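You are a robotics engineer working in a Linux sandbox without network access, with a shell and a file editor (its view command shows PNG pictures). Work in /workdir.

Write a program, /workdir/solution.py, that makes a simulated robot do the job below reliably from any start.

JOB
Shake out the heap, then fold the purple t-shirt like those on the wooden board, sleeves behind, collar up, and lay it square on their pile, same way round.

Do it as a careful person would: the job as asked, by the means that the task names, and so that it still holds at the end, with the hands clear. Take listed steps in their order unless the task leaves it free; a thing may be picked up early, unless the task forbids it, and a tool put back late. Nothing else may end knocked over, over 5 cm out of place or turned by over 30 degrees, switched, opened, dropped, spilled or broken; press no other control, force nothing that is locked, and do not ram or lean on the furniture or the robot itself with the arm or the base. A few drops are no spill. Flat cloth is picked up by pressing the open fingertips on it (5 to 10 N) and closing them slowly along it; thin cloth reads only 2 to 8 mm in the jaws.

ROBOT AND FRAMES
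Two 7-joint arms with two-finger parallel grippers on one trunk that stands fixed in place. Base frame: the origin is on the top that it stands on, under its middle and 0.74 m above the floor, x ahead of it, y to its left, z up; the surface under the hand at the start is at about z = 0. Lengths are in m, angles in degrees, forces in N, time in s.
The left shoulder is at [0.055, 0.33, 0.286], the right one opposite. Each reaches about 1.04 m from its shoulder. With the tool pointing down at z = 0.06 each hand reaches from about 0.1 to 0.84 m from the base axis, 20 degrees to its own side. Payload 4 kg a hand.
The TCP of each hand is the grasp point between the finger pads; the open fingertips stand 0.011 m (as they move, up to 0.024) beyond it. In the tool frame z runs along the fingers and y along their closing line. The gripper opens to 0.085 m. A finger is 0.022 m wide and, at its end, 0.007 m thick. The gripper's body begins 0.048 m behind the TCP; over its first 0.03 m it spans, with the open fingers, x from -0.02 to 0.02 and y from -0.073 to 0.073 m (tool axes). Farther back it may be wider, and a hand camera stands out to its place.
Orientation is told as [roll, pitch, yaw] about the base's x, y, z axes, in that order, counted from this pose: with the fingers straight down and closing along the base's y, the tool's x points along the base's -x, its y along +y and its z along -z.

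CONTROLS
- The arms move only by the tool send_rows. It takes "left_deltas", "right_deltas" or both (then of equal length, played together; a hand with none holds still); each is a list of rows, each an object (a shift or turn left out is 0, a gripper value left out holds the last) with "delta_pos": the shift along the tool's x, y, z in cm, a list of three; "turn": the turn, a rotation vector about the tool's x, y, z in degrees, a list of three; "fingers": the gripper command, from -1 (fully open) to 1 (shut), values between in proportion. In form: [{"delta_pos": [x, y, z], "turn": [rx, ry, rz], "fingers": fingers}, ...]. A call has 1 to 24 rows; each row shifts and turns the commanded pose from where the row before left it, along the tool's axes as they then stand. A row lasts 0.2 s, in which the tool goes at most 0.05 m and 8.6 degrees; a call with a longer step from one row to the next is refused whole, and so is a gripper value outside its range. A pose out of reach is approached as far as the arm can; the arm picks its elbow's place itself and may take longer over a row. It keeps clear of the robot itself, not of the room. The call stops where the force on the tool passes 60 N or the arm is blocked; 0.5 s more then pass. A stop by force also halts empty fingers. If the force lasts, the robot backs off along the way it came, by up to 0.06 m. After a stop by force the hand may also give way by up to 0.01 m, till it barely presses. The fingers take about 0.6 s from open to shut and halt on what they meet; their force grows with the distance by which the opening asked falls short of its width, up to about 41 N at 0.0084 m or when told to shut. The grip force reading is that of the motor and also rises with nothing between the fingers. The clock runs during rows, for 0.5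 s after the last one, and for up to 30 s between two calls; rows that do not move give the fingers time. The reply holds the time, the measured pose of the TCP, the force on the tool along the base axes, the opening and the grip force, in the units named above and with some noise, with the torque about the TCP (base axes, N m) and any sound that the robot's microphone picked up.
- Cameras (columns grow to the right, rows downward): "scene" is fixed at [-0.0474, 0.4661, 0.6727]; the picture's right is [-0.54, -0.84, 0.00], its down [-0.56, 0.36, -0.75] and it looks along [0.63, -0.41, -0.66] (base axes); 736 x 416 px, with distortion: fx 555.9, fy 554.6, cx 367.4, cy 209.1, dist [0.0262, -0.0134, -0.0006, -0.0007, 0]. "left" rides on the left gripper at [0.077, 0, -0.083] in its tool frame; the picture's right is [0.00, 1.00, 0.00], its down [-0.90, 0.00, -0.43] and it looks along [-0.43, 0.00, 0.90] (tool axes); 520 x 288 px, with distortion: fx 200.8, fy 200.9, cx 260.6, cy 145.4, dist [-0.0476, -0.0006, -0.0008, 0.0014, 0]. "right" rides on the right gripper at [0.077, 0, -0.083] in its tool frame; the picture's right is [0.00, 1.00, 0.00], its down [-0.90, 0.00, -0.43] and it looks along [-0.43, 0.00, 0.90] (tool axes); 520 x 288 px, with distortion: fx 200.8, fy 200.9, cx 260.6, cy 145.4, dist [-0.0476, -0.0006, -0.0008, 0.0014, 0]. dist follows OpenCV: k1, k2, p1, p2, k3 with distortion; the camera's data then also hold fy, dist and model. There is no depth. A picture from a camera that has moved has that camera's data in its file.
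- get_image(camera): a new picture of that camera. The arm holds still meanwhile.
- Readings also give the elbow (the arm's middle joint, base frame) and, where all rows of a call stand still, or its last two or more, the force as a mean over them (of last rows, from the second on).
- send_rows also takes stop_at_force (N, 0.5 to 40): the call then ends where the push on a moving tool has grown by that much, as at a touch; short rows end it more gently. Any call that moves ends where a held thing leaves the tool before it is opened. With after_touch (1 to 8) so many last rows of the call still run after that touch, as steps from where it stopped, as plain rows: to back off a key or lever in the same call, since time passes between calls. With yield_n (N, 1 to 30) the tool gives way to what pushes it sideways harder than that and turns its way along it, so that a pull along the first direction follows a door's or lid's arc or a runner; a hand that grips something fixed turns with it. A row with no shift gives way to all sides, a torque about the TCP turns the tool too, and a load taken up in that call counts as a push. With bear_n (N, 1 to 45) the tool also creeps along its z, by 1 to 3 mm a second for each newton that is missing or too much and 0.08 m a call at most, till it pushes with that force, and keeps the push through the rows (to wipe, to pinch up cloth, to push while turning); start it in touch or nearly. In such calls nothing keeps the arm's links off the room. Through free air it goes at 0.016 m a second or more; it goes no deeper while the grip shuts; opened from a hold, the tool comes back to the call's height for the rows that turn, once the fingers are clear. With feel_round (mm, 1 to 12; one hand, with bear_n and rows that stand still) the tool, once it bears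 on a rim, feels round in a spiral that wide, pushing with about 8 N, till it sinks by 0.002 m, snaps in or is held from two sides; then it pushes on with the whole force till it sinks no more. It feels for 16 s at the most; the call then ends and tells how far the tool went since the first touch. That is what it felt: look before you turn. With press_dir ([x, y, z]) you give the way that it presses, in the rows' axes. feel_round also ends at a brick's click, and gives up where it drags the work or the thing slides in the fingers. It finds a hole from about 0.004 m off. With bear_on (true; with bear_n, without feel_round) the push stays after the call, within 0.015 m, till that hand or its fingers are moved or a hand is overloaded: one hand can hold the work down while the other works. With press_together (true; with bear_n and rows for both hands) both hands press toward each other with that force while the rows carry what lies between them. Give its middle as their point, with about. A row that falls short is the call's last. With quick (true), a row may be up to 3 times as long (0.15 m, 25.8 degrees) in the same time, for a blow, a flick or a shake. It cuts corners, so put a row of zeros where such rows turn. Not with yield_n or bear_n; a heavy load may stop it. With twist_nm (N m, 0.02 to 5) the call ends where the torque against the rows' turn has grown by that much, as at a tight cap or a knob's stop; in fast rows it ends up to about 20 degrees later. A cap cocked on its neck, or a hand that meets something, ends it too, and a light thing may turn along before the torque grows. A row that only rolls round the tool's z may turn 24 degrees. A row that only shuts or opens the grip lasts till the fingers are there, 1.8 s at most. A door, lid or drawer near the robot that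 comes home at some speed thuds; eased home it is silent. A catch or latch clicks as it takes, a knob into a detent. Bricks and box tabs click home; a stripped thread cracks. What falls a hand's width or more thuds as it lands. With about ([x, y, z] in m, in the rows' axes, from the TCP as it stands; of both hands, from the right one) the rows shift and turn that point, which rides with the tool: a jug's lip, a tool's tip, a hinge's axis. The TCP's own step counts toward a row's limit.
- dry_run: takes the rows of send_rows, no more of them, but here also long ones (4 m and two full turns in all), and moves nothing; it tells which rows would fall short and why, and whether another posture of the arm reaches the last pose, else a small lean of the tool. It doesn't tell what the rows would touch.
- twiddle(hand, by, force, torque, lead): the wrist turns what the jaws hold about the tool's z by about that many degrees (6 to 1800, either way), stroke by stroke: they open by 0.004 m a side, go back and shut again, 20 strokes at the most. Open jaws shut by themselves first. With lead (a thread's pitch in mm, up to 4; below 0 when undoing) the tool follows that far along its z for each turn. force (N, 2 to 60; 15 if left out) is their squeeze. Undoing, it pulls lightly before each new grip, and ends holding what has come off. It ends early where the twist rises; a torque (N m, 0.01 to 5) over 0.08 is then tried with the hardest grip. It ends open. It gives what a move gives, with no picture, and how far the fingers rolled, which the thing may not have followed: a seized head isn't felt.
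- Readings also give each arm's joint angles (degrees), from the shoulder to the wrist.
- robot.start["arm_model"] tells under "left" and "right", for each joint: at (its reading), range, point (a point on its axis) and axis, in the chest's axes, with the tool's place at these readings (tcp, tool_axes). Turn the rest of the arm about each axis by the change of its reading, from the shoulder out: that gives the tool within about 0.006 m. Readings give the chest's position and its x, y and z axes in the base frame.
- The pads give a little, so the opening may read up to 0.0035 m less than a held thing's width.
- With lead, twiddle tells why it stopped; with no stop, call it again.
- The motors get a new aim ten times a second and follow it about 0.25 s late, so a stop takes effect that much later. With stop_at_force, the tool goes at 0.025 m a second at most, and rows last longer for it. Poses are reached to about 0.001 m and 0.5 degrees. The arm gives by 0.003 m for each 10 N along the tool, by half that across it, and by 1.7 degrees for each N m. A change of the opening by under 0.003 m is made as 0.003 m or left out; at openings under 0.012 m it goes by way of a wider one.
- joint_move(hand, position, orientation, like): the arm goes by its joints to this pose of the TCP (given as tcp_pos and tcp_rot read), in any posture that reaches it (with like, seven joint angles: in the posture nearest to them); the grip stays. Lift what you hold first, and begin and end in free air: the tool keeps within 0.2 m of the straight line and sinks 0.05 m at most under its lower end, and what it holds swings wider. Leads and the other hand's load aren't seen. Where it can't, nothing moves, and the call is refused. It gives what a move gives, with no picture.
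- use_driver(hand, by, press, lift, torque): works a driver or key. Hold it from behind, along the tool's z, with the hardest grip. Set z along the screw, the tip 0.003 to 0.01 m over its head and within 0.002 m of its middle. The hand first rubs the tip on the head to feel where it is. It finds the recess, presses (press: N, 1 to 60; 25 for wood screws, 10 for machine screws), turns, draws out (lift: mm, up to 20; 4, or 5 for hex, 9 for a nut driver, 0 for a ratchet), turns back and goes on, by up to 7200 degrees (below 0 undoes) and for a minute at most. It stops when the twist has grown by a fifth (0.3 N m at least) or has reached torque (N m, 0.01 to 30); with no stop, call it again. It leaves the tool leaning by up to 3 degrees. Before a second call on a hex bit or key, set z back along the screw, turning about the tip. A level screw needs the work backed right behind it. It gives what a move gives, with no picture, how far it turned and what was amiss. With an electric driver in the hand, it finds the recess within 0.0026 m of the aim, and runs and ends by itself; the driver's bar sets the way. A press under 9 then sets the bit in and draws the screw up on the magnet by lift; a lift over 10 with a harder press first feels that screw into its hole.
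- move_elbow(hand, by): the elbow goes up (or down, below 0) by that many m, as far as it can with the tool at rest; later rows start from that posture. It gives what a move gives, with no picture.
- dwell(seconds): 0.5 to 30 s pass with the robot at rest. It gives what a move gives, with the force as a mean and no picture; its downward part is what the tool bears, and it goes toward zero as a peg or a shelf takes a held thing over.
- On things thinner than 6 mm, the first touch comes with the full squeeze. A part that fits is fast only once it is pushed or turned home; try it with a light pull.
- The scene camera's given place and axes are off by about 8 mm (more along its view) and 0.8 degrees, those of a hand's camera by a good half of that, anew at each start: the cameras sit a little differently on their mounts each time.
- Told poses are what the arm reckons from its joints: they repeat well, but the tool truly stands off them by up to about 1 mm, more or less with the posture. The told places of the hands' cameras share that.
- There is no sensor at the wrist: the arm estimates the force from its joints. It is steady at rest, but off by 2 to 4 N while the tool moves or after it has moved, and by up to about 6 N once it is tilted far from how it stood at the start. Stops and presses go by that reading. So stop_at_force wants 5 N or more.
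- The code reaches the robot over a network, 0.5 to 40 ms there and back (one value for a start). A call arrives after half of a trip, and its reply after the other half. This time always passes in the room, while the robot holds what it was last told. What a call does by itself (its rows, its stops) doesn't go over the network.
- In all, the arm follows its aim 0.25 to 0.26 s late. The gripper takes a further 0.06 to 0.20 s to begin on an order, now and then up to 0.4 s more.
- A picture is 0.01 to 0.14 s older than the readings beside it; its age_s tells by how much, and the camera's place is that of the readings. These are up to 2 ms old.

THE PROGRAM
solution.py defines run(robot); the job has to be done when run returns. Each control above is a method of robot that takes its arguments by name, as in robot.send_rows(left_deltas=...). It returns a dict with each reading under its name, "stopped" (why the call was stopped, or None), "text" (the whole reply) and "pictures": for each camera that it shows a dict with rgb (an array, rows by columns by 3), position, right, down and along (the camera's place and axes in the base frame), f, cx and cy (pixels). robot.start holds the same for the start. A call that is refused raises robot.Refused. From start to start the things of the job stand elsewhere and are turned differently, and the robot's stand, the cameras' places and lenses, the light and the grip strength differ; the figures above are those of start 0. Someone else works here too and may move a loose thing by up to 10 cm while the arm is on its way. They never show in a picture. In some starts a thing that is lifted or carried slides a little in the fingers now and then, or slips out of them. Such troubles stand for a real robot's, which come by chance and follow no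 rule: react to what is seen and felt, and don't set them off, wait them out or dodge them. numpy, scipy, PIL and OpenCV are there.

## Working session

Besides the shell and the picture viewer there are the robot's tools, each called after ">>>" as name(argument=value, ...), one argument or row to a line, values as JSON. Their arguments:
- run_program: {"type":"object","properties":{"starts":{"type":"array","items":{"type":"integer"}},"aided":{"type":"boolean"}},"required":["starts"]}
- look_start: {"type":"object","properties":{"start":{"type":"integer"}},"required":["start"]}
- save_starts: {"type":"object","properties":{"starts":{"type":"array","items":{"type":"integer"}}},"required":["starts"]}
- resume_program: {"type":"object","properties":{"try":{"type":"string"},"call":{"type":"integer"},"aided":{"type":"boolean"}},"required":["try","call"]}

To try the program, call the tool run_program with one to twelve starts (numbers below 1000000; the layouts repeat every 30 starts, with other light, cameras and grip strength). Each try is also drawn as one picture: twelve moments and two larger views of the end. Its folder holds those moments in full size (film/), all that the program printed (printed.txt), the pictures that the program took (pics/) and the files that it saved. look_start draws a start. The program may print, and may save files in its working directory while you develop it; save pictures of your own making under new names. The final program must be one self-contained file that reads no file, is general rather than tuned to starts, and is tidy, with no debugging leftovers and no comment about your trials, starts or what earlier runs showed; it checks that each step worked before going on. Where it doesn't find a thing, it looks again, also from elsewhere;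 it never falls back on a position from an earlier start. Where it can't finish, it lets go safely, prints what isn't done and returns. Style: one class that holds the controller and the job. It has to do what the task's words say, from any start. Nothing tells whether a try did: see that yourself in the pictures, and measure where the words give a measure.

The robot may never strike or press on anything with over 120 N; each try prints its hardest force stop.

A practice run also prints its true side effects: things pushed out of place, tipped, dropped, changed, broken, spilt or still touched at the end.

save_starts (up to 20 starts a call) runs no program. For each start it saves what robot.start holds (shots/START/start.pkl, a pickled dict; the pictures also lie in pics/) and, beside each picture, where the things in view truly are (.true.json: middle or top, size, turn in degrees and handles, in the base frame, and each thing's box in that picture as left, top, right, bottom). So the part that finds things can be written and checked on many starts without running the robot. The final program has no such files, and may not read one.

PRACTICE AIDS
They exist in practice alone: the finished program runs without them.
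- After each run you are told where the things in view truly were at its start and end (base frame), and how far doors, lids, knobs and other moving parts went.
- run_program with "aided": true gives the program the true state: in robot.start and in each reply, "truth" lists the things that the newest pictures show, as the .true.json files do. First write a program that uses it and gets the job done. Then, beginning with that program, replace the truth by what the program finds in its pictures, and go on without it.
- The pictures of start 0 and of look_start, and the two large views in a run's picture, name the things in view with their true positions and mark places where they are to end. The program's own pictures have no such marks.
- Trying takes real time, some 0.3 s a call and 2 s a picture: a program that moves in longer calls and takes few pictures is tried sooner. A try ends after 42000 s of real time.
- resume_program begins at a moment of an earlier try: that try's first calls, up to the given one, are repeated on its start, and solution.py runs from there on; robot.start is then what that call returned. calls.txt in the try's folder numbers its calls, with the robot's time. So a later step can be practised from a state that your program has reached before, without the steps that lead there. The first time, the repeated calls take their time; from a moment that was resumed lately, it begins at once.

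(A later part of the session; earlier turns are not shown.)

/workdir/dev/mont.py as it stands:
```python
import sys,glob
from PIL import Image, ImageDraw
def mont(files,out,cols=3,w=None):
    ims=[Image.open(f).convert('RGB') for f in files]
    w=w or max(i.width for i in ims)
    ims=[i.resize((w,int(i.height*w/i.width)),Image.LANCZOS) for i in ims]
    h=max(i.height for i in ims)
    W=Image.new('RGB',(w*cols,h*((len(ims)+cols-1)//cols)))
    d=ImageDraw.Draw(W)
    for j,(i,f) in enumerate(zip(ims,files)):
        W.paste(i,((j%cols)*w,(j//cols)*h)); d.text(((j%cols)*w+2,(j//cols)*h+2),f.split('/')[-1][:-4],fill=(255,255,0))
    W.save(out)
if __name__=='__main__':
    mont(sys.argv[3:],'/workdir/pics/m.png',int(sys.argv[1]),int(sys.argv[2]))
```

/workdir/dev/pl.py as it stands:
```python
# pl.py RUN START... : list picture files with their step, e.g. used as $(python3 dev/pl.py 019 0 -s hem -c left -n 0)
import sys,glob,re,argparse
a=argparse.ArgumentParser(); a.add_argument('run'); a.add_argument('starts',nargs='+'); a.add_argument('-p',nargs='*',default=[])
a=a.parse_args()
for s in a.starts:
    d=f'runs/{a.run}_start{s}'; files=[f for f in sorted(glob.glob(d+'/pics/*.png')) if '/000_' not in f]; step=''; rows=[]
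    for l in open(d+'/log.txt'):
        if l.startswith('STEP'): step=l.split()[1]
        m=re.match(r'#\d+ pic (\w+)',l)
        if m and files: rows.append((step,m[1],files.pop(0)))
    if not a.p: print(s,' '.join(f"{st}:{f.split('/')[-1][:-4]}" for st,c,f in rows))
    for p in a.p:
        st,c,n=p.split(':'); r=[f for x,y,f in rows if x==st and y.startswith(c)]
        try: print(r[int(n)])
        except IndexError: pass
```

View /workdir/pics/t.png

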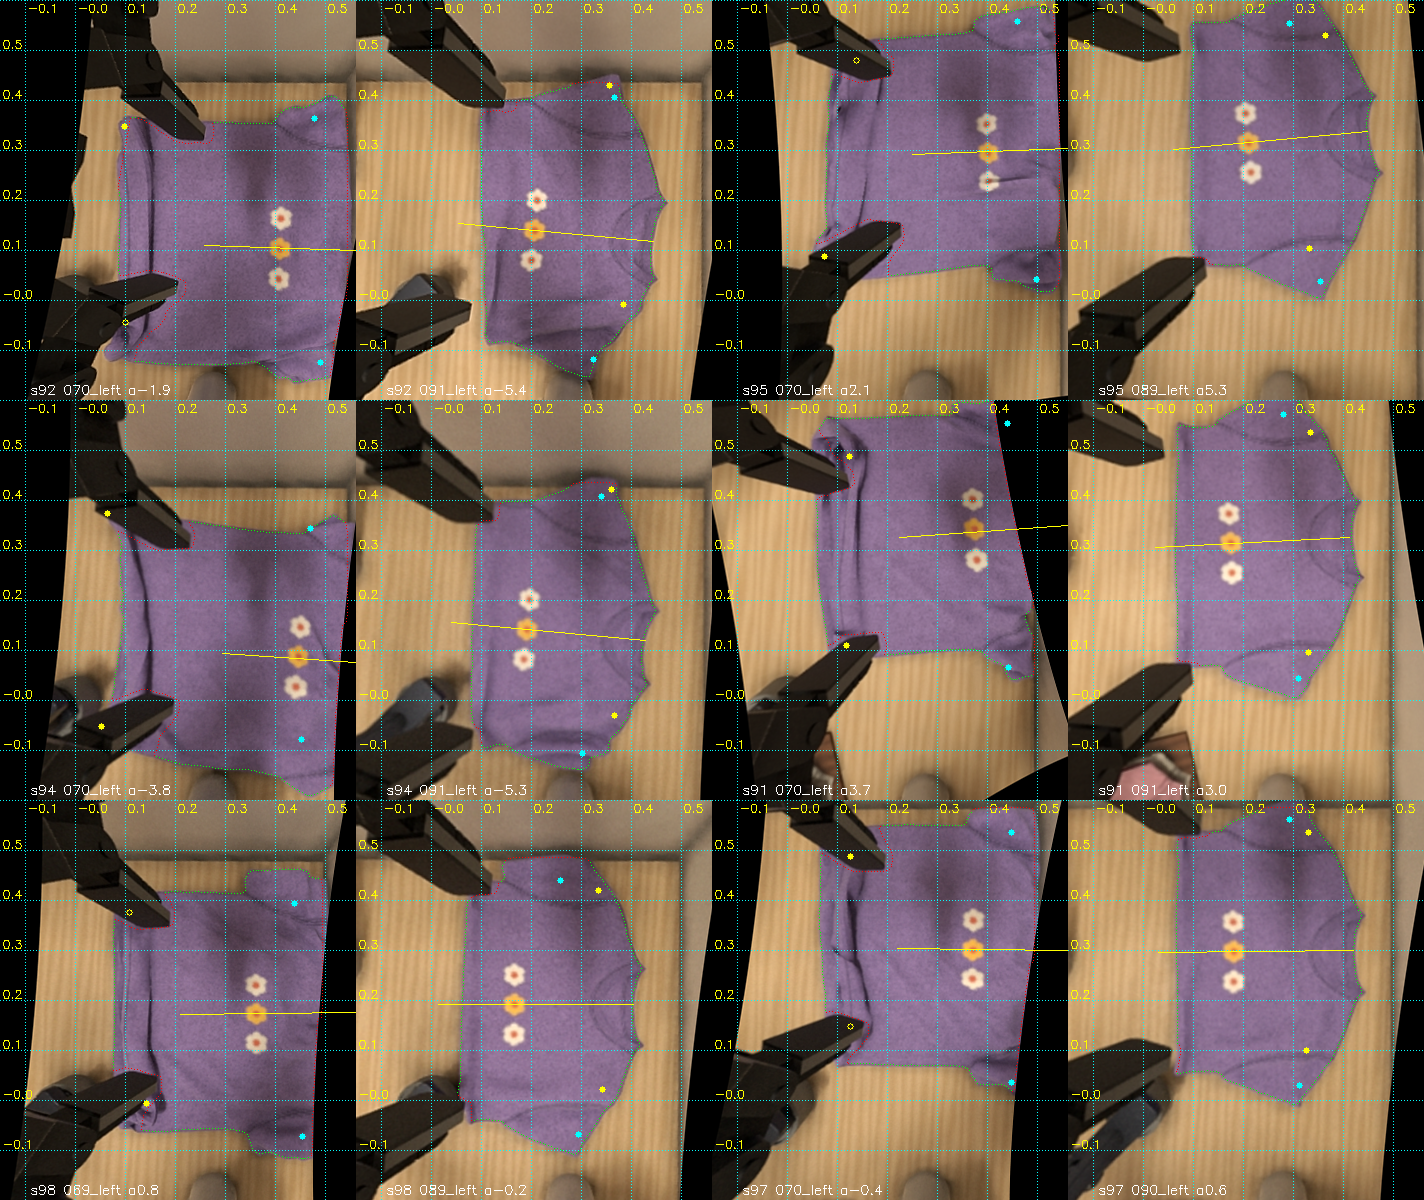

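```bash
cd /workdir && cat > dev/skew.py <<'E'
# skew.py RUN... : half-fold skew against print angle, pinch line and close-look shifts
import sys,glob,re,json,numpy as np
np.set_printoptions(precision=2,suppress=True,linewidth=200)
num=lambda t:[float(x) for x in re.findall(r'-?\d+\.\d*(?:e-?\d+)?',t)]
R=[]
for run in sys.argv[1:]:
  for f in sorted(glob.glob(f'runs/{run}_start*/log.txt')):
    for k,part in enumerate(open(f).read().split('STEP turn')[1:]):
        if 'HALF' not in part.split('STEP down')[0]: continue
        L=part.split('\n'); pr=[num(l) for l in L if l.startswith('PRINT')]; cl=[num(l) for l in L if l.startswith('CLOSE')][:2]
        p=[l for l in L if re.search(r'w0.00\d+ r.*w0.00',l)][0]; l_=num(p.split(' l[')[1])[:2]; r_=num(p.split(' r[')[1])[:2]; w=re.findall(r'w(0.\d+)',p)
        h=num([l for l in L if l.startswith('HALF')][0]); line=-np.degrees(np.arctan2(l_[0]-r_[0],l_[1]-r_[1]))
        o=[np.array(json.loads(re.search(r'own (\[\[.*\]\])',l)[1])) for l in part.split('HALF')[0].split('\n') if 'pic left own' in l]
        hem=-np.degrees(np.arctan2(*(o[-1][0]-o[-1][1])[:2])); fold=pr[1][3]-4*h[1]
        R.append([pr[0][3],line,4*h[1],hem-fold,cl[0][0]*1e3,cl[1][0]*1e3,h[0]*14,1e3*(pr[0][0]-(l_[0]+r_[0])/2)])
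        print(f[5:17],k,'print %5.1f pinch %5.1f -> skew %5.1f hemskew %5.1f | closeX %3.0f %3.0f | dL %3.0f below %3.0f'%tuple(R[-1]),w,'fold %.1f'%fold)
R=np.array(R)
for name,y in (('skew',2),('hem',3)):
    A=np.c_[R[:,:2],np.ones(len(R))]; c=np.linalg.lstsq(A,R[:,y],rcond=None)[0]; print(name,c,'sd',R[:,y].std().round(2),'res',(R[:,y]-A@c).std().round(2))
A=np.c_[R[:,[0,4,5]],np.ones(len(R))]; c=np.linalg.lstsq(A,R[:,2],rcond=None)[0]; print(c,(R[:,2]-A@c).std())
A=np.c_[R[:,[4,5]],np.ones(len(R))]; c=np.linalg.lstsq(A,R[:,6],rcond=None)[0]; print('dL',c,R[:,6].std(),(R[:,6]-A@c).std())
E
python3 dev/skew.py 023 025 026
```

```text
023_start33/ 0 print   3.3 pinch   2.5 -> skew   0.5 hemskew   1.6 | closeX  -2   5 | dL  -1 below  99 ['0.0051', '0.0049'] fold 1.1
023_start36/ 0 print   0.1 pinch  -0.3 -> skew  -1.7 hemskew   3.7 | closeX   2   0 | dL   2 below  99 ['0.0064', '0.0044'] fold 0.7
023_start37/ 0 print   2.9 pinch   1.6 -> skew  -1.6 hemskew  -0.6 | closeX  -2   3 | dL  -1 below  99 ['0.0044', '0.0036'] fold -0.5
023_start38/ 0 print   3.5 pinch   1.4 -> skew   1.0 hemskew  -3.0 | closeX   2   0 | dL  -3 below  99 ['0.0047', '0.0053'] fold -0.6
023_start39/ 0 print   2.2 pinch   0.6 -> skew   2.4 hemskew  -2.2 | closeX   2  -2 | dL   0 below  99 ['0.0044', '0.0064'] fold -2.5
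023_start39/ 1 print   6.0 pinch   2.4 -> skew   4.2 hemskew  -7.2 | closeX   0  -2 | dL   4 below  94 ['0.006', '0.0039'] fold -0.8
023_start41/ 0 print   6.5 pinch   2.9 -> skew   0.9 hemskew  -6.6 | closeX   2  -2 | dL  -9 below 100 ['0.004', '0.0043'] fold 0.2
023_start41/ 1 print   2.7 pinch   0.7 -> skew   2.8 hemskew  -2.9 | closeX   0  -3 | dL   1 below 102 ['0.0053', '0.005'] fold -1.1
023_start42/ 0 print   0.8 pinch  -0.0 -> skew   0.4 hemskew   2.7 | closeX   2  -3 | dL   2 below 101 ['0.0048', '0.0038'] fold -1.2
023_start43/ 0 print  -0.4 pinch  -0.0 -> skew  -1.1 hemskew  -0.3 | closeX   2   3 | dL   6 below  97 ['0.004', '0.0036'] fold -0.5
023_start45/ 0 print   3.4 pinch   1.0 -> skew   3.6 hemskew  -5.8 | closeX   0  -3 | dL  -1 below 101 ['0.0034', '0.0042'] fold -0.4
023_start47/ 0 print   3.3 pinch   0.4 -> skew   3.8 hemskew  -4.3 | closeX   2  -3 | dL   4 below 101 ['0.0044', '0.0048'] fold -2.1
023_start48/ 0 print   2.4 pinch   0.4 -> skew   2.8 hemskew  -6.1 | closeX   3  -2 | dL  -1 below  99 ['0.004', '0.0035'] fold -0.0
023_start49/ 0 print   2.2 pinch   1.2 -> skew   1.0 hemskew  -3.7 | closeX   2   2 | dL  -4 below  99 ['0.004', '0.0032'] fold -2.7
025_start60/ 0 print   4.2 pinch   3.7 -> skew   0.8 hemskew  -3.1 | closeX  -8  -2 | dL   4 below 114 ['0.004', '0.004'] fold -0.3
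025_start61/ 0 print   4.2 pinch   4.0 -> skew   0.7 hemskew  -2.0 | closeX  -6  -2 | dL   3 below 114 ['0.0061', '0.0047'] fold 1.1
025_start62/ 0 print  -2.6 pinch  -1.7 -> skew  -1.0 hemskew   9.1 | closeX   2   3 | dL  -3 below 106 ['0.0036', '0.0036'] fold 0.2
025_start63/ 0 print   3.3 pinch   3.5 -> skew   1.0 hemskew  -2.2 | closeX  -5   3 | dL  -2 below 111 ['0.0041', '0.0037'] fold -0.7
025_start64/ 0 print  -0.5 pinch  -0.1 -> skew  -2.0 hemskew   2.1 | closeX  -3   0 | dL   3 below 112 ['0.0056', '0.0032'] fold 2.1
025_start65/ 0 print   1.9 pinch   4.1 -> skew  -2.6 hemskew   5.3 | closeX -18   2 | dL  13 below 120 ['0.0034', '0.0072'] fold 1.6
025_start66/ 0 print   4.4 pinch   3.5 -> skew  -2.8 hemskew  -2.1 | closeX  -2   0 | dL   7 below 112 ['0.0057', '0.0049'] fold 1.9
025_start68/ 0 print  -1.5 pinch  -1.3 -> skew   0.3 hemskew   4.2 | closeX  -2  -3 | dL   6 below 112 ['0.0046', '0.0049'] fold -1.7
025_start69/ 0 print  -2.0 pinch  -1.7 -> skew  -1.4 hemskew   1.2 | closeX  -3  -3 | dL   7 below 113 ['0.0032', '0.0041'] fold -1.1
025_start70/ 0 print   0.2 pinch  -0.0 -> skew  -2.0 hemskew   0.1 | closeX   2   2 | dL   3 below 109 ['0.0048', '0.0059'] fold 1.4
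025_start74/ 0 print   3.1 pinch   3.4 -> skew  -1.2 hemskew  -2.8 | closeX  -8   0 | dL  10 below 115 ['0.0036', '0.0044'] fold 0.9
025_start76/ 0 print  -0.0 pinch  -0.8 -> skew   2.3 hemskew  -4.4 | closeX   2  -3 | dL   9 below 111 ['0.0043', '0.0049'] fold -2.6
026_start101 0 print   1.3 pinch   0.3 -> skew   0.9 hemskew   2.8 | closeX   0  -3 | dL   4 below 102 ['0.0036', '0.0043'] fold 1.6
026_start101 1 print   6.3 pinch   4.3 -> skew  -1.9 hemskew   3.1 | closeX  -2   0 | dL   3 below 103 ['0.004', '0.004'] fold 0.0
026_start103 0 print   0.5 pinch   0.6 -> skew   1.8 hemskew   3.4 | closeX  -2   0 | dL  -4 below 102 ['0.004', '0.0052'] fold -0.1
026_start106 0 print   7.1 pinch   6.2 -> skew   0.5 hemskew   1.5 | closeX  -8  -2 | dL   7 below 106 ['0.0046', '0.0042'] fold -2.2
026_start106 3 print   4.4 pinch   4.4 -> skew   3.1 hemskew  21.2 | closeX -11   0 | dL   7 below 105 ['0.0061', '0.0053'] fold -2.7
026_start107 0 print   3.6 pinch   2.9 -> skew  -0.5 hemskew  -1.0 | closeX  -2   0 | dL   8 below 104 ['0.0037', '0.004'] fold -2.4
026_start107 1 print   2.0 pinch   1.2 -> skew   3.3 hemskew  -3.6 | closeX   2   2 | dL   7 below 100 ['0.0037', '0.0037'] fold -1.5
026_start90/ 0 print   3.1 pinch   2.3 -> skew   0.4 hemskew  -3.5 | closeX  -3  -3 | dL   6 below 104 ['0.0036', '0.0036'] fold -0.7
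026_start91/ 0 print   3.7 pinch   2.6 -> skew   3.0 hemskew  -0.5 | closeX   0  -2 | dL  -2 below 103 ['0.0048', '0.0036'] fold 0.0
026_start92/ 0 print  -1.8 pinch   3.4 -> skew  -6.8 hemskew   2.5 | closeX -18  18 | dL  -4 below 100 ['0.0038', '0.0045'] fold 1.3
026_start94/ 0 print  -3.9 pinch  -1.9 -> skew  -3.7 hemskew   2.4 | closeX   0   6 | dL  -1 below  97 ['0.0036', '0.0055'] fold -1.6
026_start95/ 0 print   2.1 pinch   0.7 -> skew   5.6 hemskew  -4.0 | closeX   2  -3 | dL  11 below 102 ['0.0038', '0.0035'] fold -0.4
026_start96/ 0 print   1.5 pinch   1.1 -> skew  -0.3 hemskew  -2.5 | closeX   2   0 | dL   8 below 100 ['0.0039', '0.0045'] fold 0.7
026_start96/ 1 print  11.7 pinch   8.9 -> skew   2.8 hemskew  -4.7 | closeX   0   0 | dL   1 below 101 ['0.0039', '0.0039'] fold 0.4
026_start97/ 0 print  -0.5 pinch  -0.4 -> skew   0.4 hemskew  -0.5 | closeX   0   0 | dL   4 below 101 ['0.004', '0.004'] fold 0.1
026_start98/ 0 print   0.6 pinch  -0.3 -> skew   1.9 hemskew   3.0 | closeX   2  -2 | dL  -7 below 100 ['0.004', '0.004'] fold -2.0
026_start98/ 1 print  -3.7 pinch  -2.8 -> skew  -3.0 hemskew  -3.9 | closeX   0  -2 | dL  -4 below 100 ['0.0048', '0.0044'] fold 2.4
skew [ 1.15 -1.18 -0.23] sd 2.42 res 1.66
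hem [-1.5   1.64  0.39] sd 4.85 res 4.28
[ 0.3   0.13 -0.27  0.01] 1.6577062966325107
dL [-0.47 -0.62  1.59] 4.965922161057391 4.3480988208688895
```

```bash
cd /workdir && F=""; for s in 101 103 91 96 97 98; do F="$F $(python3 dev/pl.py 026 $s -p down:scene:-1 diag:left:2 diag:left:3 diag:scene:2)"; done; python3 dev/pl.py 026 97 | cut -c700-1200; python3 dev/mont.py 4 400 $F; for s in 101 103 91 96 97 98; do awk '/STEP diag/{n++} n==2' runs/026_start$s/log.txt | grep -v TRUE | grep -E 'own|TAKE|l\[.*w0.00.* r' | head -4 | sed 's/q\[[^]]*\]//g; s/neck.*//' | sed -n '1p;2p;4p' | cut -c1-130; done
```

```text
4_right down:170_scene down:172_scene diag:174_left diag:176_left diag:182_scene diag:184_scene ab:187_left ab:189_left ab:191_left down:196_scene down:199_scene tip:203_left tip:204_right tip:206_right tip:208_right tip:214_scene tip:216_scene diag:218_left down:222_scene down:225_scene tip:229_left tip:230_right tip:232_right tip:234_right tip:240_scene tip:242_scene diag:244_left diag:246_left diag:251_scene diag:253_scene ab:256_left ab:258_left down:266_scene down:269_scene tip:273_left tip:
#151 pic left own [[0.222, 0.276, 0.007], [0.378, 0.167, 0.037], [0.401, 0.144, 0.575], [0.204, 0.291, 0.012]] 
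TAKE {'left': ([0.223, 0.29, 0.0], 133)}
#156 t315.9 rt6886 send l[-0.073  0.395  0.667]  Fz-6.6 w0.004 r[ 0.341 -0.019  0.664]  Fz0.6 w0.0033  
#151 pic left own [[0.112, 0.284, 0.006], [0.321, 0.225, 0.033], [0.408, 0.153, 0.582], [0.158, 0.234, 0.018]] 
TAKE {'left': ([0.129, 0.273, 0.0], 150)}
#156 t326.8 rt7442 send l[-0.012  0.34   0.664]  Fz-0.2 w0.0036 r[ 0.403 -0.082  0.664]  Fz-0.7 w0.0032  
#151 pic left own [[0.173, 0.278, 0.007], [0.495, 0.112, 0.022], [0.405, 0.197, 0.565], [0.383, 0.211, 0.001]] 
TAKE {'left': ([0.192, 0.271, 0.0], 155)}
#156 t323.2 rt7040 send l[-0.071  0.398  0.665]  Fz-0.6 w0.0043 r[ 0.342 -0.022  0.666]  Fz1.7 w0.0041  
#150 pic left own [[0.121, 0.322, 0.004], [0.363, 0.251, 0.033], [0.399, 0.153, 0.593], [0.162, 0.252, 0.015]] 
TAKE {'left': ([0.132, 0.305, 0.0], 146)}
#155 t316.9 rt6758 send l[-0.074  0.395  0.667]  Fz3.6 w0.0031 r[ 0.341 -0.024  0.666]  Fz-0.6 w0.0031  
#151 pic left own [[0.186, 0.295, 0.002], [0.441, 0.152, 0.022], [0.411, 0.149, 0.563], [0.197, 0.301, 0.021]] 
TAKE {'left': ([0.194, 0.289, 0.0], 153)}
#156 t333.8 rt7261 send l[-0.072  0.395  0.668]  Fz-0.1 w0.004 r[ 0.342 -0.019  0.665]  Fz2.8 w0.0036  
#150 pic left own [[0.132, 0.283, 0.002], [0.335, 0.139, 0.03], [0.407, 0.153, 0.58], [0.279, 0.192, 0.001]] 
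TAKE {'left': ([0.15, 0.287, 0.0], 178)}
#155 t319.9 rt6944 send l[-0.045  0.37   0.664]  Fz-2.2 w0.0036 r[ 0.37  -0.053  0.667]  Fz0.3 w0.004  
```

View /workdir/pics/m.png

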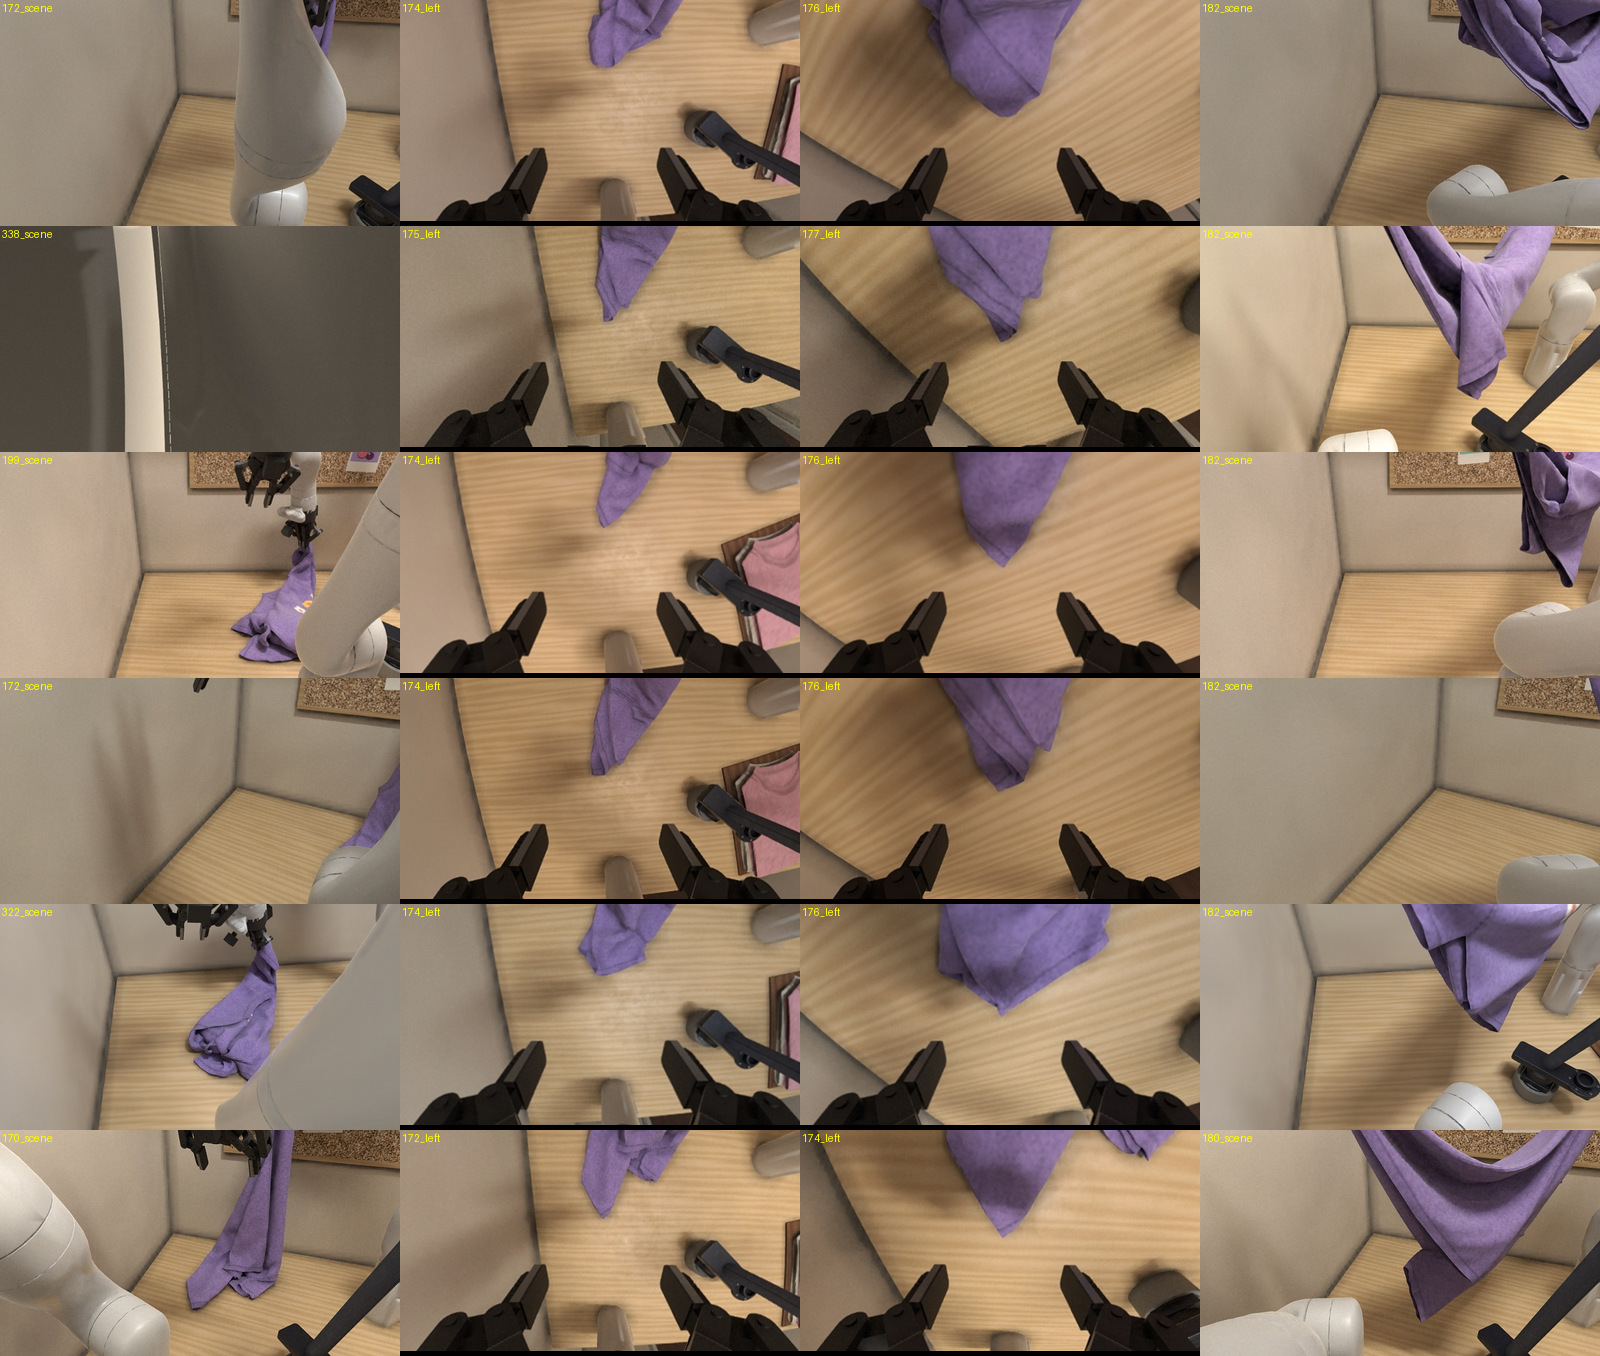

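```bash
cd /workdir && ls src dev && wc -l src/*
```

```text
dev:
b.sh
body.py
c1.py
dbg.py
dims.py
e1.py
e10.py
e11.py
e12.py
e13.py
e14.py
e15.py
e16.py
e17.py
e18.py
e19.py
e2.py
e20.py
e21.py
e22.py
e3.py
e4.py
e5.py
e6.py
e7.py
e8.py
e9.py
ed.py
f.sh
fake.py
fin.py
flap.py
gap.py
geo.py
hang.py
insp.py
j.py
k1.py
k2.py
k3.py
keep.sh
kin.py
lay.py
lib.py
mk.sh
mont.py
pin.py
pl.py
postov.py
postpics.py
pv.py
rep.py
see.py
sheet.sh
skew.py
sum.sh
t1.py
t2.py
tk.py
top.py
tri.py
var.py
vis.py
x.py

src:
00_head.py
10_plan.py
20_move.py
30_see.py
40_job.py
90_run.py
  208 src/00_head.py
  315 src/10_plan.py
  139 src/20_move.py
  177 src/30_see.py
  380 src/40_job.py
    4 src/90_run.py
 1223 total
```

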